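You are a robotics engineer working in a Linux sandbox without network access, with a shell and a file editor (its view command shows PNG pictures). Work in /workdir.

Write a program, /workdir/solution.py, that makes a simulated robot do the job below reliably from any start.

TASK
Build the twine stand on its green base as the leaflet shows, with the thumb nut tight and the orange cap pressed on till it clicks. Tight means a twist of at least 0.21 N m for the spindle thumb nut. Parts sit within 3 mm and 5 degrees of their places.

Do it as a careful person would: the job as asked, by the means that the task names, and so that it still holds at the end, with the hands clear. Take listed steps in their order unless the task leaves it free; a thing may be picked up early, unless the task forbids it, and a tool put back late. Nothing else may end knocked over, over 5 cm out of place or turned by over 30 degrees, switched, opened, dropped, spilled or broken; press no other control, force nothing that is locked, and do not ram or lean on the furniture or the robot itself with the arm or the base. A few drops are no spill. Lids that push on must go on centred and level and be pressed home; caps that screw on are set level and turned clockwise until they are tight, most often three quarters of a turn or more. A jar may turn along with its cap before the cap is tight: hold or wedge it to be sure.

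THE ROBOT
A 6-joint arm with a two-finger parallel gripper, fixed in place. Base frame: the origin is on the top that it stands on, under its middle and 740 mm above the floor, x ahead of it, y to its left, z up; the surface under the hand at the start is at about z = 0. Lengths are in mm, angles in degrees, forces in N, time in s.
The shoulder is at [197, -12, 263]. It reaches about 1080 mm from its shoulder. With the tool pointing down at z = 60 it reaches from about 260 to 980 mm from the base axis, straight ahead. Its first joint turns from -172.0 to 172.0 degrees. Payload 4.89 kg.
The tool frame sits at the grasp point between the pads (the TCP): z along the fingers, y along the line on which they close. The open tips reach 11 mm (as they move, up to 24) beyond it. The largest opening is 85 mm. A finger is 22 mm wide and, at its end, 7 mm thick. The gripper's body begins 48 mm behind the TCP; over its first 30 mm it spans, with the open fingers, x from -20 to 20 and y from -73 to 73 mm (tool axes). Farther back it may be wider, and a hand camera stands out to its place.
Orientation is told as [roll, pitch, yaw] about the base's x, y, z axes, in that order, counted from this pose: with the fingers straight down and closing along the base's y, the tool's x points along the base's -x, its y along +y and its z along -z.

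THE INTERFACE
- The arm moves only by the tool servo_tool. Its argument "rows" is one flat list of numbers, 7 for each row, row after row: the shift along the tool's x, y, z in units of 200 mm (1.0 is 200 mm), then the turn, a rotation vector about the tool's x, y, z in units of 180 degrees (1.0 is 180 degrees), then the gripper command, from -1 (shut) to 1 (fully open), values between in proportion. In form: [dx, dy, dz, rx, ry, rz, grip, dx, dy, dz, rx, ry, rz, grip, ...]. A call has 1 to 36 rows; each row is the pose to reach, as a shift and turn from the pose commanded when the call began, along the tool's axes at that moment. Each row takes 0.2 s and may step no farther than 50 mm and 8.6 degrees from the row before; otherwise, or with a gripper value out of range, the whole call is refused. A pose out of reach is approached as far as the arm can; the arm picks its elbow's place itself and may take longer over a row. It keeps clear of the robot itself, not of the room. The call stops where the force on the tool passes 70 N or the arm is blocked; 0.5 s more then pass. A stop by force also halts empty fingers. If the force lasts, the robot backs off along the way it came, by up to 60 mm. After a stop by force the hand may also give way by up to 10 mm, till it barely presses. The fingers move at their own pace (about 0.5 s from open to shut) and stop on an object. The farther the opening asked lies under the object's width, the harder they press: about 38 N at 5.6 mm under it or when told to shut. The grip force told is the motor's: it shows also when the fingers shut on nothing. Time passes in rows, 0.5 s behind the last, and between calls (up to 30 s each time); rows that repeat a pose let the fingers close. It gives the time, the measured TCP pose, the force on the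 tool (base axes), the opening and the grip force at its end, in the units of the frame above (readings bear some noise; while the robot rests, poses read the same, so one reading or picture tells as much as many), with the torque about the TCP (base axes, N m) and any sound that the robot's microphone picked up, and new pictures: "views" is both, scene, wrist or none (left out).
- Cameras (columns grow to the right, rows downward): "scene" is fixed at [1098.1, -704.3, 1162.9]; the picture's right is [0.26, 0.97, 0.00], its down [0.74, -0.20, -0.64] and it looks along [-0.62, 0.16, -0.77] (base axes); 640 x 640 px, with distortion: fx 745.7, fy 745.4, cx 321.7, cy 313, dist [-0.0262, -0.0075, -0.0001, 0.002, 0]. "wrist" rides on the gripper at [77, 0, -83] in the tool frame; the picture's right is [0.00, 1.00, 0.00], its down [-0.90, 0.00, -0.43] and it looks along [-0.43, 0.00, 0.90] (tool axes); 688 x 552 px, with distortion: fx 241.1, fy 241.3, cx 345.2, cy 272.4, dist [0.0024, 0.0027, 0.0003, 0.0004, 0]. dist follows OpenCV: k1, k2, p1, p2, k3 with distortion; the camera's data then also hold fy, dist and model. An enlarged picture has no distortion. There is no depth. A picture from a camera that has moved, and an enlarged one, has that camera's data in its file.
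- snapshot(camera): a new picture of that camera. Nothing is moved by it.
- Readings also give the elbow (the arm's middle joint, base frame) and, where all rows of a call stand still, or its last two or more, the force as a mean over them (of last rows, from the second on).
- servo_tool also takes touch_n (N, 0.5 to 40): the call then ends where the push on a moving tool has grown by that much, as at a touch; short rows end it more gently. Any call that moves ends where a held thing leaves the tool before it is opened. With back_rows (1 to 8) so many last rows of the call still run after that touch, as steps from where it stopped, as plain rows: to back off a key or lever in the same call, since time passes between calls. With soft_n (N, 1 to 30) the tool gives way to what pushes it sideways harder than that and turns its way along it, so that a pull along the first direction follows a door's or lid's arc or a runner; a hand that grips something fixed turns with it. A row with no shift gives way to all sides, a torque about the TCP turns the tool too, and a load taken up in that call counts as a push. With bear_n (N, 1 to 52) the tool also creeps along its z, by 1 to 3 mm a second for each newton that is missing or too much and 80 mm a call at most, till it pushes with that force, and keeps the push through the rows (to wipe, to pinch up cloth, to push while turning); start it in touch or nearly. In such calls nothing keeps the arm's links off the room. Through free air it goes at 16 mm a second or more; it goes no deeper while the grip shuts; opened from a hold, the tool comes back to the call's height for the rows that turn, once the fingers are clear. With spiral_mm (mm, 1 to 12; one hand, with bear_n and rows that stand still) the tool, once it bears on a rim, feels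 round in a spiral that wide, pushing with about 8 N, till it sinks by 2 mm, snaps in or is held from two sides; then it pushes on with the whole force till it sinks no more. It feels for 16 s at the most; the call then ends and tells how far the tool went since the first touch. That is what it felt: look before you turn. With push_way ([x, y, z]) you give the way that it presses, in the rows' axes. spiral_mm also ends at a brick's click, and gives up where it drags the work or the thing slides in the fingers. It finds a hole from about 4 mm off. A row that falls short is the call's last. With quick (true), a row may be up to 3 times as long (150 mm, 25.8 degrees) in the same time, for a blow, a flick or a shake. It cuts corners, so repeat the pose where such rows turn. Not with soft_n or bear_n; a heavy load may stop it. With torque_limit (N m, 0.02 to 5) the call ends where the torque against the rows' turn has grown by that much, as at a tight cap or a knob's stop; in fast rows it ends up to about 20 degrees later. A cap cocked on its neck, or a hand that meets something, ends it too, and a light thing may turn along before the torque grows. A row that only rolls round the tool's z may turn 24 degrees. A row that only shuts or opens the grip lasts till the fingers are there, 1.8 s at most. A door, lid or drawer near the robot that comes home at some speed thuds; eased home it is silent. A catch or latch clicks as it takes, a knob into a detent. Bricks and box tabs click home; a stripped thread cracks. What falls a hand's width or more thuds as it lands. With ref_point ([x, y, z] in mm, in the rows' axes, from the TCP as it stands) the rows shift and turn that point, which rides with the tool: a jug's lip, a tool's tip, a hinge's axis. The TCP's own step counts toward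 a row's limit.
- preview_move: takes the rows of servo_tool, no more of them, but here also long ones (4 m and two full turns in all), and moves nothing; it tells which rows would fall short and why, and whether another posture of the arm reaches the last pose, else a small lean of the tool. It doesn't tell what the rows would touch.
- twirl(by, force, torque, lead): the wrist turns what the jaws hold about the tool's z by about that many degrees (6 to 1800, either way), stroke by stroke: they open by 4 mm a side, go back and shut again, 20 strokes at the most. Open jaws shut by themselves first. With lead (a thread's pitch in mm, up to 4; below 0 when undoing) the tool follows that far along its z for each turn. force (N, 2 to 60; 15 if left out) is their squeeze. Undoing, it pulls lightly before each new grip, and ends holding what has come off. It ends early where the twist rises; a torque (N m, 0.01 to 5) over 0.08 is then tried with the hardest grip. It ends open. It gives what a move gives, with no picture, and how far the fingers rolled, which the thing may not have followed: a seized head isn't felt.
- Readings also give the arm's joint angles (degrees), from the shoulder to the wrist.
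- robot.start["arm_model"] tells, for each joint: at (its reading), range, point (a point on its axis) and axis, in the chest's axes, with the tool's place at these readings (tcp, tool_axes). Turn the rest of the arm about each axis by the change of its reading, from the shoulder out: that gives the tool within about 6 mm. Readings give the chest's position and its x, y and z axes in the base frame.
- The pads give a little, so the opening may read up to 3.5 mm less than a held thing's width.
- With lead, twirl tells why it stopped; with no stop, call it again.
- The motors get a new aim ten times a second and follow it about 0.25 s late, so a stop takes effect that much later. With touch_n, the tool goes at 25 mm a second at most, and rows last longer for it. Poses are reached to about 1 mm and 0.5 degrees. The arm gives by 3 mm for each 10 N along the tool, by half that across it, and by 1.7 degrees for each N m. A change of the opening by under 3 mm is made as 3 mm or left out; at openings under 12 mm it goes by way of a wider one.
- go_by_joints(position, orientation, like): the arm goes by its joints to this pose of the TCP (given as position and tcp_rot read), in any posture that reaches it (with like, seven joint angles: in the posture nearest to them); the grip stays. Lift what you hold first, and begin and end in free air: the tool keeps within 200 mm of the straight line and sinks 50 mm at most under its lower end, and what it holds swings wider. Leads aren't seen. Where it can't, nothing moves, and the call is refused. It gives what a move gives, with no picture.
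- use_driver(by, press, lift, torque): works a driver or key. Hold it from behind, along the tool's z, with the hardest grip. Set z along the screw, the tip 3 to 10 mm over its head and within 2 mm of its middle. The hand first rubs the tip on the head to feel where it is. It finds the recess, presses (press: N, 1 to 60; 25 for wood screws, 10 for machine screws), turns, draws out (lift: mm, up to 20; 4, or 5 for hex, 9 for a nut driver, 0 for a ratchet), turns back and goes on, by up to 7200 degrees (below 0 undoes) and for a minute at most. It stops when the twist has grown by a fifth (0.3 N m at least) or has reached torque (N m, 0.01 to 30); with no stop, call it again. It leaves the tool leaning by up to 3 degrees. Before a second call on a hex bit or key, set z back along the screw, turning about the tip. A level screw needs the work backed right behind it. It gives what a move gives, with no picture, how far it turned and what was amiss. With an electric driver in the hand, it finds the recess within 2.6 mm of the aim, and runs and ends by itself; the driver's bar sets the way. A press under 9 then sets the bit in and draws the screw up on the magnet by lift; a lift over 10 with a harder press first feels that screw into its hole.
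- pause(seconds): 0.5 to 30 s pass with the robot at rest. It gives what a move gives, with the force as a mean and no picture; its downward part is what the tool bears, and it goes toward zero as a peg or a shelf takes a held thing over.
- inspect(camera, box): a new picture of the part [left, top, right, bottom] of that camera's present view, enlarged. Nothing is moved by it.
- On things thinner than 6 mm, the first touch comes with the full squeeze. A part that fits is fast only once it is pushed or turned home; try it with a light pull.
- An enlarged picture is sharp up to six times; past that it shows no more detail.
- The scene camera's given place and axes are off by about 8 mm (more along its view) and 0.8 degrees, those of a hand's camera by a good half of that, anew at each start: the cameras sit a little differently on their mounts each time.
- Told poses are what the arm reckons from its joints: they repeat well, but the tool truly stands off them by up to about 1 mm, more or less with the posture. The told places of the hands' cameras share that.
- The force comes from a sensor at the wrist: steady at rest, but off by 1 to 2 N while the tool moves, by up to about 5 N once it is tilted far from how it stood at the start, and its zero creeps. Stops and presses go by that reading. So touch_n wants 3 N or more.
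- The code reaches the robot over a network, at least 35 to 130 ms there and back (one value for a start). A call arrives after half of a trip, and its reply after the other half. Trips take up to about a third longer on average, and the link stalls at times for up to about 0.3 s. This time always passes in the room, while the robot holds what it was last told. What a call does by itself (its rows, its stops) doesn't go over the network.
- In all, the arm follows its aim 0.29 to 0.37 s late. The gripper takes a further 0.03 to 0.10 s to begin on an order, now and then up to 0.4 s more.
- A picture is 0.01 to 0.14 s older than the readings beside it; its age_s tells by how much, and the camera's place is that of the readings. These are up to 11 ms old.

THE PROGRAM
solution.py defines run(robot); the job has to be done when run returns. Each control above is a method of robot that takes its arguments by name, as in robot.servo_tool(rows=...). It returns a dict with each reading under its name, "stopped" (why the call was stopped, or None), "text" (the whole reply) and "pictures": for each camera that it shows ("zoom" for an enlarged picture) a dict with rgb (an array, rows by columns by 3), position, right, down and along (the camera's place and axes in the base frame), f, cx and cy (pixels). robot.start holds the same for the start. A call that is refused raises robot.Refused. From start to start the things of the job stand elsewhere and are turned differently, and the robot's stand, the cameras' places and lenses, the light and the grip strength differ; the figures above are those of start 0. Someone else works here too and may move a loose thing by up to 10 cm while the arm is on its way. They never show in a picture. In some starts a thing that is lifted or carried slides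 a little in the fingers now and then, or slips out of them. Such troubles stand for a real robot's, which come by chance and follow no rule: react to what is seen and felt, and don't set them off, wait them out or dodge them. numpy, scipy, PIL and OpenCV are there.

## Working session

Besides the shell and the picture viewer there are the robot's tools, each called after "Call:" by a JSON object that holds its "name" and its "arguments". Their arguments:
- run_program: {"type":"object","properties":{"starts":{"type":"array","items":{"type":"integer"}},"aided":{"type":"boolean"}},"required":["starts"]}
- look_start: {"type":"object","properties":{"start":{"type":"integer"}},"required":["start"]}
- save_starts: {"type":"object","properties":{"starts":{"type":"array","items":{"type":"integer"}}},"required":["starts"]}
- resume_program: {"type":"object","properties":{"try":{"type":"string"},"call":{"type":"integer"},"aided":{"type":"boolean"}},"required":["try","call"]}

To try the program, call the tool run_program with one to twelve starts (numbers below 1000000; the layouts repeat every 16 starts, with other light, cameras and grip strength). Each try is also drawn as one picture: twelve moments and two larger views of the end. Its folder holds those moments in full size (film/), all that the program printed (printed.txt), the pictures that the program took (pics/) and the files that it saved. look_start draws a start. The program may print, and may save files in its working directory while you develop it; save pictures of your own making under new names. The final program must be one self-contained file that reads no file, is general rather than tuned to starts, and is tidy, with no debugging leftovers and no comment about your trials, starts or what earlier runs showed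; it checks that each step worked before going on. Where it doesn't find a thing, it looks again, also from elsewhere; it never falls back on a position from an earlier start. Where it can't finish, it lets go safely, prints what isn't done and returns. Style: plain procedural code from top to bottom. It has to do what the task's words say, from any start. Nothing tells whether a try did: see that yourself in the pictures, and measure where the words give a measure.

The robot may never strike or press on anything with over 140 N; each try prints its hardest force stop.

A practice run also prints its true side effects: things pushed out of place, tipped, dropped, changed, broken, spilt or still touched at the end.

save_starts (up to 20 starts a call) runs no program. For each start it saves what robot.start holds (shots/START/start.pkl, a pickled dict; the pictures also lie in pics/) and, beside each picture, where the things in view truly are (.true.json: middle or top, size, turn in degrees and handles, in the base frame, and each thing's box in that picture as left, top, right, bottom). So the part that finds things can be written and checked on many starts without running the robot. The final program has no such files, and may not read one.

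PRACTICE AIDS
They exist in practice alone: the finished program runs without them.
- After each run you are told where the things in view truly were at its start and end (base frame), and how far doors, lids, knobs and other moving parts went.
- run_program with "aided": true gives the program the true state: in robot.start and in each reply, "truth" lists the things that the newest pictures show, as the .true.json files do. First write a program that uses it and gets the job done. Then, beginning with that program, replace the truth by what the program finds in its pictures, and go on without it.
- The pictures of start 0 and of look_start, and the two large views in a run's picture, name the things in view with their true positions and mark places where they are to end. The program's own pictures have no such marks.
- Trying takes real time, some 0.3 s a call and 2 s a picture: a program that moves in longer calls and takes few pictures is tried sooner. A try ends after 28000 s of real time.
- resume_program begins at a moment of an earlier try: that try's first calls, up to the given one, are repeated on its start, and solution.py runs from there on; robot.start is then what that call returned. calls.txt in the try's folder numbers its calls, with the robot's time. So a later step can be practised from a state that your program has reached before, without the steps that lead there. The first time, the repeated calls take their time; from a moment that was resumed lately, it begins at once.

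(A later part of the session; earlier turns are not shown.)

Call:
{"name": "run_program", "arguments": {"starts": [3]}}

```text
start 3: the program ran to its end; ended at 653 s after 294 calls; force stops 0; side effects: none; picture: runs/013_start3/film.png
truly, at the start (base frame, mm): spool carrier middle [781.0, 10.0, 11.0], turned 67.0 degrees; twine spool middle [688.0, -34.0, 37.0], turned 146.0 degrees; centring cone middle [924.0, -302.0, 12.0], turned -25.0 degrees; square guide post middle [686.0, -293.0, 61.0], turned 173.0 degrees; guide pulley middle [413.0, -430.0, 7.0], turned -86.0 degrees; drag weight middle [783.0, -338.0, 6.0], turned 127.0 degrees; spindle thumb nut middle [451.0, -174.0, 8.0], turned 16.0 degrees; post cap middle [455.0, -245.0, 9.0], turned 142.0 degrees; large round battery middle [316.0, -338.0, 31.0], turned -180.0 degrees; medium round battery middle [382.0, -298.0, 25.0], turned -130.0 degrees; large round battery middle [316.0, -263.0, 31.0], turned 155.0 degrees; battery leaflet middle [144.0, -527.0, 133.0], turned -180.0 degrees; medium round battery middle [382.0, -223.0, 25.0], turned -155.0 degrees; battery case lid middle [144.0, -343.0, 43.0], turned -180.0 degrees; large round battery middle [316.0, -188.0, 31.0], turned 130.0 degrees; twine stand leaflet middle [714.0, -484.0, 133.0], turned 179.0 degrees
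truly, at the end (base frame, mm): spool carrier middle [704.0, -188.0, 24.0], turned 23.0 degrees; twine spool middle [704.0, -188.0, 61.0], turned 71.0 degrees; centring cone middle [704.0, -187.0, 98.0], turned -72.0 degrees; square guide post middle [602.0, -188.0, 69.0], turned 180.0 degrees; guide pulley middle [602.0, -187.0, 96.0], turned -130.0 degrees; drag weight middle [602.0, -187.0, 109.0], turned 143.0 degrees; spindle thumb nut middle [704.0, -188.0, 118.0], turned 55.0 degrees; post cap middle [602.0, -188.0, 124.0], turned -98.0 degrees; drilled beech block middle [636.0, -287.0, 13.0], turned 173.0 degrees; medium round battery middle [382.0, -223.0, 25.0], turned -155.0 degrees; medium round battery middle [382.0, -298.0, 25.0], turned -130.0 degrees; large round battery middle [316.0, -188.0, 31.0], turned 130.0 degrees; twine stand leaflet middle [714.0, -484.0, 133.0], turned 179.0 degrees; large round battery middle [316.0, -263.0, 31.0], turned 155.0 degrees; large round battery middle [316.0, -338.0, 31.0], turned -180.0 degrees
 m 0.57
[227 548s] INSTALL weight
[235 561s]   resting weight [ 783.36 -337.88    6.11    0.      0.      0.  ] m 0.63
[235 561s]   grasp weight 45.6 148 (np.float64(0.04900000000000013), array([ 783.36, -337.88,   25.69,  -45.  ,    0.  ,    0.  ]), array([  0.  ,   0.  , -19.58,   0.  ,   0.  ,   0.  ]))
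[235 561s]   grasp weight 36.6 148 (np.float64(0.04900000000000013), array([ 783.36, -337.88,   25.69,  -45.  ,    0.  ,    0.  ]), array([  0.  ,   0.  , -19.58,   0.  ,   0.  ,   0.  ]))
[237 565s]   fit pick_up weight d [-0.22 -0.13 -0.    0.    0.    0.  ] m 0.63
[243 573s]   fit check_grip weight d [-0.12  0.23 -0.    0.    0.    0.  ] m 0.60
[243 573s]   fit check_grip weight d [ 1.83  0.33 -2.72  0.   -2.09  0.  ] m 0.52
[246 577s]   fit check_grip weight d [-0.06 -0.35  0.    0.    0.    0.  ] m 0.54
[246 577s]   fit check_grip weight d [ 3.54 -0.31 -4.85  0.   -4.51  0.  ] m 0.42
[250 585s]   let go weight [ 601.43 -186.51  103.61] F [ 1.1 -0.3  3.6] gf 28.1
[256 593s]   fit height_in_place weight d [ 0.05  0.22 -0.73  0.    0.    0.  ] m 0.55
[256 593s] INSTALL cap
[264 605s]   resting cap [ 454.52 -244.62    6.81    0.      0.      0.  ] m 0.67
[264 605s]   grasp cap 38 187 (np.float64(0.6052834631302255), array([ 454.52, -244.62,   25.65, -105.  ,    0.  ,    0.  ]), array([  0.  ,   0.  , -18.84,   0.  ,   0.  ,   0.  ]))
[264 605s]   grasp cap 29 187 (np.float64(0.6052834631302255), array([ 454.52, -244.62,   25.65, -105.  ,    0.  ,    0.  ]), array([  0.  ,   0.  , -18.84,   0.  ,   0.  ,   0.  ]))
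[266 609s]   fit pick_up cap d [ 0.27 -0.33  0.    0.    0.    0.  ] m 0.65
[272 617s]   fit check_grip cap d [-0.3  -0.22  0.    0.    0.    0.  ] m 0.57
[272 617s]   fit check_grip cap d [ 0.91 -0.45 -1.58  0.    4.08  0.  ] m 0.60
[275 623s]   fit check_grip cap d [ 0.59  0.46 -0.    0.    0.    0.  ] m 0.61
[275 623s]   fit check_grip cap d [ 0.3   0.47  0.43  0.   -4.59  0.  ] m 0.59
    call 279 servo_tool {'touch_n': 5} [599.2, -188.3, 142.3] F [0.9, 0.8, 2.6] w 21.6 | stopped in row 4: TOUCH
[279 630s]   let go cap [ 601.92 -187.58  113.98] F [0.9 0.8 2.6] gf 27.9
[285 638s]   fit height_in_place cap d [ 0.51 -0.64 -0.21  0.    0.    0.  ] m 0.74
    call 287 servo_tool {'touch_n': 3} [602.8, -187.9, 158.6] F [0.3, 0.3, 2.2] w 0.0 | stopped in row 9: TOUCH
    call 293 servo_tool {} [603.1, -187.6, 157.1] F [0.1, 1.3, 12.9] w 0.0 | heard: snap
done: ['carrier', 'spool', 'cone', 'nut', 'post', 'pulley', 'weight', 'cap']
cpu 53 calls 294
```

```bash
cd /workdir && cat mk.sh && wc -l src/*.py dev/dbg.py && cat src/a_head.py src/b_shapes.py src/c_parts.py
```

```text
#!/bin/sh
cd /workdir; cat src/[a-y]_*.py > solution.py; [ "$1" = final ] || cat dev/dbg.py $1 >> solution.py; python3 -c "import solution" && wc -l solution.py
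   21 src/a_head.py
  106 src/b_shapes.py
   59 src/c_parts.py
  197 src/d_vision.py
  183 src/e_arm.py
  147 src/f_find.py
  259 src/g_work.py
   66 dev/dbg.py
 1038 total
"""Builds the twine stand: finds each part with the hand camera, sets it in its place and checks it there.

Lengths are in mm and angles in degrees. A pose is [x, y, z, yaw, pitch, roll]. The hand's pose has its origin at
the TCP, its z from the fingers up to the wrist, and the camera on its -x side.
"""
from types import SimpleNamespace

import cv2
import numpy as np
from scipy.optimize import least_squares
from scipy.spatial import cKDTree
from scipy.spatial.transform import Rotation

UP = np.array([0.0, 0.0, 1.0])
DOWN = np.diag([-1.0, 1.0, -1.0])
SHOULDER = np.array([60.0, 0.0, 263.0])


class Setback(Exception):
    """A step did not work out."""


# ---------------------------------------------------------------- geometry

def heading(degrees):
    """Level unit vector at that angle from the base's x."""
    return np.array([np.cos(np.radians(degrees)), np.sin(np.radians(degrees)), 0.0])


def bearing(vector):
    return float(np.degrees(np.arctan2(vector[1], vector[0])))


def unit(vectors):
    return vectors / (np.linalg.norm(vectors, axis=-1, keepdims=True) + 1e-9)


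def pose_axes(pose):
    """The axes of a pose, or of each in a stack of poses."""
    return Rotation.from_euler("ZYX", np.asarray(pose, float)[..., 3:], degrees=True).as_matrix()


def placed(points, pose):
    return np.asarray(points, float) @ pose_axes(pose).T + pose[:3]


def upright(place, yaw=0.0):
    return np.array([*place, yaw, 0.0, 0.0])


def raised(pose, height):
    return pose + [0, 0, height, 0, 0, 0]


def apart(a, b):
    """The level distance between two places."""
    return float(np.linalg.norm(np.subtract(a[:2], b[:2])))


def slant(axes):
    """How far the z of these axes is from straight up."""
    return float(np.degrees(np.arccos(np.clip(axes[2, 2], -1, 1))))


# ---------------------------------------------------------------- shapes of the things

def body(profile, sides=48, stretch=1.0, at=(0, 0, 0)):
    """A (radius, height) outline swept round z: round, or with 4 sides a box stretched along x."""
    return SimpleNamespace(profile=np.array(profile, float), sides=sides,
                           scale=np.array([stretch, 1.0, 1.0]), at=np.array(at, float))


def box(length, width, bottom, top, x=0):
    half = width / 2
    return body([(0, bottom), (half, bottom), (half, top), (0, top)], 4, length / width, (x, 0, 0))


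def edges_of(solid):
    """Points along a body's edges: place, stretch of edge and the normals of the two faces that meet there."""
    turn = (np.arange(solid.sides) + 0.5) * 2 * np.pi / solid.sides
    ring = np.stack([np.cos(turn), np.sin(turn), 0 * turn], -1) / np.cos(np.pi / solid.sides)
    corner = (solid.profile[:, None, :1] * ring + solid.profile[:, None, 1:] * UP) * solid.scale + solid.at
    above, beside = np.roll(corner, -1, 0), np.roll(corner, -1, 1)
    normal = unit(np.cross(beside - above, np.roll(above, -1, 1) - corner))
    rows = []
    for end, other in (beside, np.roll(normal, 1, 0)), (above, np.roll(normal, 1, 1)):
        for a, b, n, m in zip(*(array.reshape(-1, 3) for array in (corner, end, normal, other))):
            length = np.linalg.norm(b - a)
            if length > 0.1 and abs(n @ n + m @ m - 2) < 0.1:
                count = int(np.ceil(min(length / 3, 6 + length / 10)))
                rows += [(a + (b - a) * (k + 0.5) / count, (b - a) / count, n, m) for k in range(count)]
    return np.array(rows)


def inside(bodies, points):
    found = np.zeros(points.shape[:-1], bool)
    for solid in bodies:
        local = (points - solid.at) / solid.scale
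        r = np.linalg.norm(local[..., :2], ord=np.inf if solid.sides == 4 else 2, axis=-1)
        z, odd = local[..., 2], np.zeros_like(found)
        for (r0, z0), (r1, z1) in zip(solid.profile, np.roll(solid.profile, -1, 0)):
            if z0 != z1:
                odd ^= ((z0 > z) != (z1 > z)) & (r < r0 + (z - z0) * (r1 - r0) / (z1 - z0))
        found |= odd
    return found


def shape(*bodies):
    """A thing's model: its bodies, their edges, and a cloud of points that fills it."""
    edges = np.concatenate([edges_of(solid) for solid in bodies])
    low, high = edges[:, 0].min(0) + 0.2, edges[:, 0].max(0) - 0.2
    lattice = np.stack(np.meshgrid(*(np.linspace(a, b, int((b - a) / 4) + 2) for a, b in zip(low, high))), -1)
    cloud = np.concatenate([lattice[inside(bodies, lattice)], edges[::2, 0]])
    return SimpleNamespace(bodies=bodies, edges=edges, cloud=cloud)


def outline(model, eye):
    """The contour and crease points of a model that are seen from eye, with their directions."""
    point, along, first, second = model.edges.transpose(1, 0, 2)
    ray = unit(eye - point)
    faces = (np.sum(first * ray, 1) > 0).astype(int) + (np.sum(second * ray, 1) > 0)
    drawn = (faces == 1) | ((faces == 2) & (np.sum(first * second, 1) < 0.8))
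    point, along, ray, out = point[drawn], along[drawn], ray[drawn], unit(first + second)[drawn]
    path = (point + 0.2 * out)[:, None] + ray[:, None] * np.geomspace(0.5, 90, 18)[:, None]
    seen = ~inside(model.bodies, path).any(1)
    return point[seen], along[seen]


def part(model, colour, width, grip, depth, tilts, pin, seat):
    """A part, with its origin at the point where it is gripped, grip above its foot.

    width: across the jaws; depth: how far the fingertips go past that point; tilts: the ways it can lie;
    pin: what it goes on; seat: the height of its foot when it is in place.
    """
    for solid in model:
        solid.at = solid.at - grip * UP
    model = shape(*model)
    height = float(model.edges[:, 0, 2].max()) + grip
    return SimpleNamespace(model=model, patch=(colour, min(grip + 4, 50), width), width=width, height=height,
                           grip=grip, depth=depth, tilts=tilts, pin=pin, seat=seat)


# Colours as the function colours() tells them: their middles and how far they stray.
WOOD = (0, -0.02, 0), (0.09, 0.19, 9)
GREEN = (-0.52, -0.41, -0.2), (0.24, 0.17, 0.9)
BEECH = (-0.1, 0, 0.1), (0.055, 0.12, 0.6)
TWINE = (-0.17, -0.02, 0.2), (0.075, 0.15, 0.8)
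GREY = (0.07, -0.36, -0.4), (0.12, 0.13, 0.65)
STEEL = (0.05, -0.34, 0.2), (0.12, 0.13, 0.6)
WHITE = (0.03, -0.28, 0.65), (0.12, 0.13, 0.6)
RED = (1.05, 0.25, -0.5), (0.55, 0.35, 9)
BRASS = (-0.75, 0.35, 0), (0.4, 0.3, 9)
ORANGE = (-0.08, 0.45, 0), (0.35, 0.25, 9)

PARTS = {
    "carrier": part([body([(4.4, 0), (28, 0), (28, 9.4), (9.7, 9.4), (9.7, 15.5), (7.5, 20.8), (5.2, 20.8),
                           (4.4, 20)])], GREY, 56, 5, 3.5, (0, 90, 157, 180), "spindle", 14),
    "spool": part([body([(10, 0), (25, 1.5), (27, 7), (27, 67), (24.2, 72.7), (12.5, 73.2), (12.5, 73.8),
                         (10, 73.8)])], TWINE, 53.5, 60, 14, (0, 90), "spindle", 23.6),
    "cone": part([body([(4.4, 0), (7, 0), (12, 11.4), (18.9, 11.4), (18.9, 23), (5.3, 23), (4.4, 22.1)])],
                 RED, 37.8, 17, 5, (0, 45, 90, 180), "spindle", 87),
    "nut": part([body([(4.3, 0), (9, 0), (9, 4), (14.7, 4), (14.4, 16), (5.1, 16), (4.3, 15.2)])],
                BRASS, 29.3, 10, 5, (0, 90, 180), "spindle", 117),
    "post": part([box(12, 12, 0, 75), body([(0, 75), (4, 75), (4, 108.8), (3, 110), (0, 110)])],
                 STEEL, 12, 64, 12, (0, 90), "socket", 14),
    "pulley": part([body([(4.3, 0), (17.1, 0), (17.1, 4), (12, 7), (17.1, 10), (17.1, 14), (5.1, 14),
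                          (4.3, 13.2)])], WHITE, 34, 7, 5.5, (0, 90), "post", 89),
    "weight": part([body([(4.4, 0.3), (14.8, 0.3), (14.8, 10.8), (5.2, 10.8), (4.4, 10)])],
                   GREY, 29.6, 5.5, 4, (0, 90), "post", 103),
    "cap": part([body([(4.3, 0.5), (11, 0.5), (11, 15.3), (10.5, 16.3), (9, 17.3), (6, 18), (0, 18), (0, 10),
                       (4.3, 10)])], ORANGE, 22, 8, 5.5, (0, 90, 180), "post", 116),
}

# The base's origin lies on the table under the spindle; its x points away from the socket.
SOCKET_AT, TIP_AT = np.array([-102.0, 0, 34]), np.array([0.0, 0, 128])
BASE = shape(box(186, 96, 0, 14, -40), box(23, 24, 0, 4, 64.5), box(23, 24, 0, 4, -144.5),
             body([(6.4, 14), (16, 14), (16, 34), (6.4, 34)], 4, at=(-102, 0, 0)))
SOCKET = shape(body([(6.3, -20), (16.2, -20), (16.2, 0), (7.6, 0), (6.3, -0.6)], 4))
SPINDLE = shape(body([(0, 14), (4, 14), (4, 128), (0, 128)], 12))
SPINDLE_TIP = shape(body([(0, -26), (4, -26), (4, -2.2), (3, 0), (0, 0)]))
BLOCK = shape(box(170, 56, 0, 26))
BASE_PATCH, BLOCK_PATCH, LYING_POST_PATCH = (GREEN, 12, 186, 96), (BEECH, 24, 170, 56), (STEEL, 10, 100, 12)
POST_IN_BLOCK = np.array([50.0, 0, 6])
# A leaflet's board, as points: it rises from its front edge, which runs along y, and leans back towards -x.
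LEAFLET = np.array([(-z * 0.577 - back, y, z) for z in range(0, 270, 8) for y in range(-216, 217, 8) for back in (0, 30)])
```

```bash
cd /workdir && cat src/d_vision.py src/e_arm.py
```

```text
# ---------------------------------------------------------------- pictures

def make_view(picture, hand=None, rows=None):
    """A picture with its camera. hand: the pose of the hand that carries it; rows: how many are free of fingers."""
    eye = np.array(picture["position"], float)
    axes = np.array([picture["right"], picture["down"], picture["along"]], float).T
    return SimpleNamespace(rgb=picture["rgb"], hand=hand, rows=rows, told=(eye, axes), eye=eye, axes=axes, cache={},
                           f=np.array([picture["f"], picture.get("fy", picture["f"])]),
                           centre=np.array([picture["cx"], picture["cy"]]), dist=picture.get("dist", np.zeros(5)))


def remount(view, mount):
    """Corrects a hand camera's view for the error of its mount: a shift and a turn in the hand's axes."""
    axes = pose_axes(view.hand)
    view.eye = view.told[0] + axes @ mount[:3]
    view.axes = Rotation.from_rotvec(axes @ mount[3:], degrees=True).as_matrix() @ view.told[1]
    return view


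def project(view, points):
    seen = (np.asarray(points, float) - view.eye) @ view.axes
    flat = np.clip(seen[..., :2] / np.maximum(seen[..., 2:], 1), -2, 2)
    if np.any(view.dist):
        k1, k2, p1, p2 = view.dist[:4]
        x, y = flat[..., 0], flat[..., 1]
        r = x * x + y * y
        gain = 1 + k1 * r + k2 * r * r
        flat = np.stack([x * gain + 2 * p1 * x * y + p2 * (r + 2 * x * x),
                         y * gain + p1 * (r + 2 * y * y) + 2 * p2 * x * y], -1)
    return flat * view.f + view.centre


def sample(image, pixels):
    return cv2.remap(image, pixels.astype("f4"), None, cv2.INTER_LINEAR)


def slopes(view, blur):
    """The picture's colour gradients along its columns and rows, at that blur."""
    if blur not in view.cache:
        soft = cv2.GaussianBlur(np.log(view.rgb.astype("f4") + 20), (0, 0), blur)
        view.cache[blur] = [cv2.Sobel(soft, -1, dx, 1 - dx, scale=blur / 8) for dx in (1, 0)]
    return view.cache[blur]


def edge_match(views, model, poses, blur):
    """For each of some nearby poses: how well the model's outline lies on edges of the pictures, 0 to 1."""
    axes, total = pose_axes(poses).transpose(0, 2, 1), 0
    for view in views:
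        point, along = outline(model, axes[0] @ (view.eye - poses[0, :3]))
        pixel = project(view, point @ axes + poses[:, None, :3])
        run = project(view, placed(point + along, poses[0])) - pixel[0]
        weight, run = np.linalg.norm(run, axis=1) + 1e-6, unit(run).astype("f4")
        by_column, by_row = (sample(slope, pixel) for slope in slopes(view, blur))
        across = np.linalg.norm(by_column * run[:, 1:] - by_row * run[:, :1], axis=-1)
        lengthwise = np.linalg.norm(by_column * run[:, :1] + by_row * run[:, 1:], axis=-1)
        total = total + across / (across + 2 * lengthwise + 0.05) @ weight / weight.sum()
    return total / len(views)


def fit(views, model, pose, spread, blurs=(5, 3, 1.5)):
    """Moves a pose by about spread (per coordinate) to where the model's outline matches best."""
    random = np.random.default_rng(0)
    pose, scatter, count = np.array(pose, float), np.diag(np.array(spread, float)), 1000
    for blur in blurs:
        for _ in range(5):
            tried = np.vstack([pose, pose + random.normal(size=(count, len(scatter))) @ scatter])
            match = edge_match(views, model, tried, blur)
            best = tried[np.argsort(-match)[:10]]
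            scatter = np.linalg.qr(np.vstack([(best - best[0]) / 4, 0.25 * scatter]), mode="r")
            pose, count = best[0], 150
        scatter = 2 * scatter
    return best.mean(0), float(match.max())


def calibrate(sights, base):
    """The camera's mount error and the base's pose, from (view, model, place on the base) of socket and tip."""
    start = state = np.r_[np.zeros(6), base[:4]]
    trust = np.array([4, 4, 4, 0.4, 0.4, 0.4, 20, 20, 0.3, 2])

    def misses(state, marks):
        gaps = []
        for view, place, pixel in marks:
            point = placed(place, upright(state[6:9], state[9]))
            distance = np.linalg.norm(point - remount(view, state[:6]).eye)
            gaps += [*(project(view, point) - pixel) / view.f * distance / (0.1 + 0.001 * distance)]
        return np.r_[gaps, (state - start) / trust]

    for spread in 6, 1.2, 0.5:
        marks = []
        for view, model, place in sights:
            if model is SOCKET or spread < 2:
                guess = upright(placed(place, upright(state[6:9], state[9])), state[9])
                pose, _ = fit([remount(view, state[:6])], model, guess, [spread, spread, 0, 0.3, 0, 0])
                marks += [(view, place, project(view, pose[:3]))]
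        state = least_squares(misses, state, args=(marks,), loss="soft_l1").x
    return state[:6], upright(state[6:9], state[9]), float(np.median(np.abs(misses(state, marks)[:-len(state)])))


def colours(view):
    """Per pixel, in logs and against the wooden top: magenta over green, red over blue, and brightness."""
    if "colours" not in view.cache:
        level = np.log(cv2.GaussianBlur(view.rgb[:view.rows].astype("f4"), (0, 0), 1) + 4)
        tint = level @ np.array([[1, -2, 1], [0.5, 0, -0.5], [0, 1, 0]], "f4").T
        wood = (tint[..., 1] > 0.12) & (np.abs(tint[..., 0]) < 0.3)
        view.cache["colours"] = tint - np.median(tint[wood] if wood.any() else tint.reshape(-1, 3), axis=0)
    return view.cache["colours"]


def likeness(view, colour):
    """Per pixel: how like that colour it is, 0 to 1."""
    if colour not in view.cache:
        middle, stray = np.float32(colour)
        view.cache[colour] = 1 / (1 + np.sum(((colours(view) - middle) / stray) ** 2, -1) ** 3)
    return view.cache[colour]


def grid(centre, half, cell, height):
    steps = np.arange(-(half // cell), half // cell + 1) * cell
    x, y = np.meshgrid(steps + centre[0], steps + centre[1])
    return np.stack([x, y, np.full(x.shape, float(height))], -1)


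def plan_map(views, points, *wanted):
    """How like one of those colours a grid's points look, as a mean over the views; and how many views show them."""
    total, count = 0, 0
    for view in views:
        pixel, like = project(view, points), np.max([likeness(view, colour) for colour in wanted], axis=0)
        total, count = total + sample(like, pixel), count + sample(np.ones_like(like), pixel)
    return total / np.maximum(count, 1), count


def mean_over(image, mask):
    return cv2.filter2D(image, -1, mask.astype("f4") / mask.sum(), borderType=cv2.BORDER_CONSTANT)


def spot(views, patch, centre, half, shun=()):
    """The best place for a patch of colour with table round it: its match, and its pose on the table.

    patch: its colour, its height, and a disc's diameter or a rectangle's length and width. Places near the points
    in shun are passed over.
    """
    colour, height, *size = patch
    cell, gap = 2 if max(size) < 50 else 4, 2 + height / 5
    points, offsets = grid(centre, half + max(size) / 2, cell, height), grid((0, 0), max(size) * 0.6 + 24, cell, 0)
    like, _ = plan_map(views, points, colour)
    ground, _ = plan_map(views, points, *(other for other in (WOOD, BEECH, GREEN) if other != colour))
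    allowed, best = np.linalg.norm(points[..., :2] - centre[:2], axis=-1) < half, (-1, None)
    if len(shun):
        allowed &= np.isinf(cKDTree(np.array(shun)[:, :2]).query(points[..., :2], distance_upper_bound=20)[0])
    for yaw in range(0, 180, 4) if len(size) == 2 else [0]:
        local = np.abs(offsets @ pose_axes(upright((0, 0, 0), yaw)))[..., :2]
        out = np.max(local - np.array(size) / 2, -1) if len(size) == 2 else np.linalg.norm(local, axis=-1) - size[0] / 2
        match = allowed * mean_over(like, out < -1) * mean_over(ground * (1 - like), (out > gap) & (out < gap + 10))
        if match.max() > best[0]:
            best = float(match.max()), upright(points.reshape(-1, 3)[match.argmax()] * [1, 1, 0], yaw)
    return best


def find_leaflets(views, centre):
    """The poses of the leaflets' front edges: long white strips with bare table before them and at their ends."""
    points, offsets = grid(centre, 750, 5, 3), grid((0, 0), 250, 5, 0)
    white, _ = plan_map(views, points, WHITE)
    wood, _ = plan_map(views, points, WOOD, BEECH)
    matches, yaws = [], np.arange(0, 360, 3)
    for yaw in yaws:
        x, y, _ = np.moveaxis(offsets @ pose_axes(upright((0, 0, 0), yaw)), -1, 0)
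        strip, ends = np.abs(y) < 210, (np.abs(np.abs(y) - 228) < 15) & (np.abs(x + 8) < 8)
        matches += [mean_over(white, strip & (np.abs(x + 8) < 8)) * mean_over(wood, strip & (np.abs(x - 8) < 8))
                    * np.minimum(mean_over(wood, ends & (y > 0)), mean_over(wood, ends & (y < 0)))]
    match, turn, found = np.max(matches, 0), yaws[np.argmax(matches, 0)], []
    while match.max() > 0.15:
        found += [upright(points.reshape(-1, 3)[match.argmax()] * [1, 1, 0], turn.flat[match.argmax()])]
        match[np.linalg.norm(points - found[-1][:3], axis=-1) < 350] = 0
    return found


def resting_poses(item, place):
    """The ways in which a part may lie with its middle over place, which is on the ground."""
    for tilt in item.tilts:
        for yaw in range(0, 360, 30) if tilt % 180 else [0]:
            pose = np.array([0.0, 0, 0, yaw, tilt, 0])
            points = placed(item.model.edges[:, 0], pose)
            pose[:3] = place - [*(points.min(0) + points.max(0))[:2] / 2, points[:, 2].min()]
            yield pose


def fit_resting(views, item, place):
    """How a part lies near place, and how well that matches the close views."""
    def spread(pose, size):
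        return [size, size, size / 4, 3 * size * bool(pose[4] % 180), 0, 0]

    rough = [fit(views, item.model, pose, spread(pose, 3), (5,)) for pose in resting_poses(item, place)]
    rough = rough[:1] + sorted(rough[1:], key=lambda found: -found[1])[:3]
    fine = [fit(views, item.model, pose, spread(pose, 1), (3, 1.5)) for pose, _ in rough]
    return max(fine, key=lambda found: found[1] + 0.02 * (found[0][4] == 0))


# ---------------------------------------------------------------- the arm's shape and reach

def fingertip(opening):
    """How far the fingertips reach past the TCP."""
    return float(np.interp(opening, [0, 20, 40, 60, 85], [24.2, 24.3, 22.8, 19.3, 11]))


def posture(hand):
    """The arm at that pose: its first and last joints' angles, its stretch, and points along wrist and forearm."""
    axes = pose_axes(hand)
    wrist = hand[:3] + 242 * axes[:, 2]
    swing = bearing(wrist - SHOULDER) - np.degrees(np.arcsin(134 / max(apart(wrist, SHOULDER), 134)))
    side = heading(swing + 90)
    ahead = unit(np.cross(side, axes[:, 2]))
    bend = wrist - 100 * ahead
    end = bend - 134 * side
    stretch, back = np.linalg.norm(SHOULDER - end), unit(SHOULDER - end)
    cosine = np.clip((392 ** 2 + stretch ** 2 - 425 ** 2) / (2 * 392 * stretch), -1, 1)
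    forearm = cosine * back + np.sqrt(1 - cosine ** 2) * np.cross(side, back)
    links = [wrist, wrist - 50 * ahead, bend, bend - 67 * side, *(end + d * forearm for d in range(0, 400, 65))]
    roll = np.degrees(np.arctan2(axes[:, 1] @ ahead, axes[:, 0] @ ahead))
    return SimpleNamespace(swing=swing, roll=roll, stretch=stretch, links=np.array(links), back=back)


def reachable(hand):
    arm = posture(hand)
    return 230 < arm.stretch < 808 and abs(arm.roll) < 168


def within_reach(hand):
    """The pose, drawn in towards the arm's foot as far as need be."""
    hand = hand.copy()
    while posture(hand).stretch > 808 and apart(hand, SHOULDER) > 400:
        hand[:2] -= 2 * unit(hand[:2] - SHOULDER[:2])
    return hand


def unwound(hand):
    """The same pose, with the yaw counted so that the last joint stays within its range."""
    arm = posture(hand)
    return hand + [0, 0, 0, 360 * np.round((arm.swing - arm.roll - hand[3]) / 360), 0, 0]


def arm_balls(hand, opening):
    """Balls that cover the hand and the lower arm: their centres, their radii, and the gaps they should keep."""
    face, tip = opening / 2, -fingertip(opening)
    finger = [(x, face + 3.5, tip + z, 3.5, 5) for x in (-7.5, 0, 7.5) for z in (3.5, 10)]
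    finger += [(x, face + y, tip + z, r, 7) for x in (-5, 5) for y, z, r in ((5, 20, 6), (6, 31, 7), (12, 45, 11))]
    finger += [(0, face + 18, tip + 56, 15, 8), (0, face / 2 + 30, tip + 78, 20, 8), (0, 22, 68, 20, 8)]
    balls = finger + [(x, -y, *rest) for x, y, *rest in finger] + [(0, 0, z, 42, 10) for z in (92, 130, 170, 205)]
    balls = np.array(balls + [(0, 0, 68, 20, 6), (36, 0, 115, 30, 10), (-48, 0, 110, 24, 10), (-80, 0, 100, 34, 10)])
    links = posture(hand).links
    return (np.vstack([placed(balls[:, :3], hand), links]), np.r_[balls[:, 3], np.full(len(links), 52)],
            np.r_[balls[:, 4], np.full(len(links), 25)])


def crowding(hand, opening, obstacles):
    """0 where the arm keeps all its gaps at that pose, 1 where it touches something, and more beyond."""
    centres, radii, margins = arm_balls(hand, opening)
    gaps = obstacles.query(centres, distance_upper_bound=80)[0] - radii
    over_table = (centres[:, 2] - radii) * np.where(radii > 10, 1, margins)
    return float(np.max(np.maximum(0, 1 - np.minimum(gaps, over_table) / margins)))


def obstacles_for(job, without=None):
    """Everything known to stand on the table, but for the part of that name."""
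    clouds = [placed(BASE.cloud, job.base), placed(SPINDLE.cloud, job.base), job.clutter]
    clouds += [placed(LEAFLET, pose) for pose in job.leaflets]
    clouds += [placed(model_of(name).cloud, pose) for name, pose in job.poses.items() if name != without]
    return cKDTree(np.vstack(clouds), balanced_tree=False)


def model_of(name):
    return BLOCK if name == "block" else PARTS[name].model


def best_pose(job, options, obstacles=None):
    """Of (cost, hand pose) options, the pose within reach that is cheapest with its crowding and its wrist turn."""
    obstacles = obstacles or obstacles_for(job, job.held)
    scored = [(cost + 100 * crowding(hand, job.opening, obstacles) ** 2 + abs(unwound(hand)[3] - job.hand[3]) / 100, k)
              for k, (cost, hand) in enumerate(options) if reachable(hand)]
    if not scored:
        raise Setback("the place is out of reach")
    return options[min(scored)[1]][1]


# ---------------------------------------------------------------- moving and looking

def note(job, reply):
    """Takes in a reply's readings."""
    job.reply, job.width = reply, reply["width"]
    job.hand = unwound(np.array([*reply["position"], *reply["tcp_rot"][::-1]], float))
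    job.force = np.array(reply.get("mean force", reply["force"]), float)
    return reply


def steps_to(start, end, step=45):
    count = int(max(1, np.ceil(np.linalg.norm(end[:3] - start[:3]) / step), np.ceil(np.abs(end - start)[3:].sum() / 8)))
    return [start + (end - start) * k / count for k in range(1, count + 1)]


def follow(job, route, **options):
    """Moves the hand through these poses, counted from where it stands. False where the move was stopped."""
    start = job.hand
    for first in range(0, len(route), 36):
        tool, rows = pose_axes(start) @ DOWN, []
        for pose in route[first:first + 36]:
            turn = Rotation.from_matrix(tool.T @ pose_axes(pose) @ DOWN).as_rotvec()
            rows += [*(pose[:3] - start[:3]) @ tool / 200, *turn / np.pi, job.opening / 42.5 - 1]
        if note(job, job.robot.servo_tool(rows=[float(value) for value in rows], **options))["stopped"]:
            return False
        start = pose
    return True


def glide(job, hand, step=45, **options):
    return follow(job, steps_to(job.hand, unwound(hand), step) + ([] if options else [unwound(hand)]), **options)


def shift(job, vector, step=10, **options):
    return glide(job, job.hand + [*vector, 0, 0, 0], step, **options)


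def set_jaws(job, opening):
    job.opening = min(opening, 85)
    follow(job, [job.hand])


def travel(job, hand):
    """Goes up, across and down to a pose, at the lowest level where the way is clear."""
    hand, obstacles, routes = unwound(hand), obstacles_for(job, job.held), []
    for level in job.level + np.array([0, 40, 80, 130]):
        corners = [job.hand, *(np.r_[end[:2], max(end[2], level), end[3:]] for end in (job.hand, hand)), hand]
        corners[1:3] = [within_reach(corner) for corner in corners[1:3]]
        route = [pose for a, b in zip(corners, corners[1:]) for pose in steps_to(a, b)]
        across = steps_to(corners[1], corners[2], 20)
        routes += [(max(crowding(pose, job.opening, obstacles) for pose in across), len(routes), route)]
        if routes[-1][0] < 0.3:
            break
    if not follow(job, min(routes)[2] + [hand]) or np.linalg.norm(job.hand[:3] - hand[:3]) > 8:
        raise Setback("the arm did not get through: " + str(job.reply["stopped"]))


def swing_out(job, hand):
    """From wherever the arm starts to a high pose, with the wrist going round the arm's foot."""
    ends = []
    for pose in job.hand, unwound(hand):
        swing, wrist = posture(pose).swing, pose[:3] + 242 * pose_axes(pose)[:, 2] - SHOULDER
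        ends += [np.r_[swing, wrist @ heading(swing), wrist[2], pose[3:]]]
    route = []
    for way in np.linspace(*ends, 37)[1:]:
        wrist = SHOULDER + way[1] * heading(way[0]) + 134 * heading(way[0] + 90) + way[2] * UP
        pose = np.r_[wrist - 242 * pose_axes(way)[:, 2], way[3:]]
        route += steps_to(route[-1] if route else job.hand, pose)
    if not follow(job, route):
        raise Setback("the arm did not get out over the table")


def wide_view(job):
    return remount(make_view(job.robot.snapshot(camera="wrist")["pictures"]["wrist"], job.hand, 290), job.mount)


def close_view(job, point, radius):
    """An enlarged picture of the ball of that radius round a point."""
    lens, axes = job.lens, pose_axes(job.hand)
    eye = job.hand[:3] + axes @ (lens.eye + job.mount[:3])
    camera = SimpleNamespace(eye=eye, axes=axes @ lens.axes, f=lens.f, centre=lens.centre, dist=lens.dist)
    size = np.array(lens.rgb.shape[1::-1])
    half = size * np.clip(lens.f[0] * radius / max((point - eye) @ camera.axes[:, 2], 1) / size[1], 1 / 12, 0.45)
    middle = np.clip(project(camera, point), half, size - half)
    reply = job.robot.inspect(camera="wrist", box=[int(value) for value in (*middle - half, *middle + half)])
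    return remount(make_view(reply["pictures"]["zoom"], job.hand), job.mount)


def go_look(job, point, height, ahead, yaw=None):
    """Brings the TCP to that height, and that far past a point: at 77 the camera is straight over it."""
    options = []
    for turn in range(0, 360, 20) if yaw is None else yaw + np.arange(-180, 180, 20):
        hand = upright([*(point[:3] + ahead * heading(turn))[:2], height], turn)
        options += [(apart(hand, within_reach(hand)) / 4 + (0 if yaw is None else abs(turn - yaw) / 4), within_reach(hand))]
    travel(job, best_pose(job, options))
```

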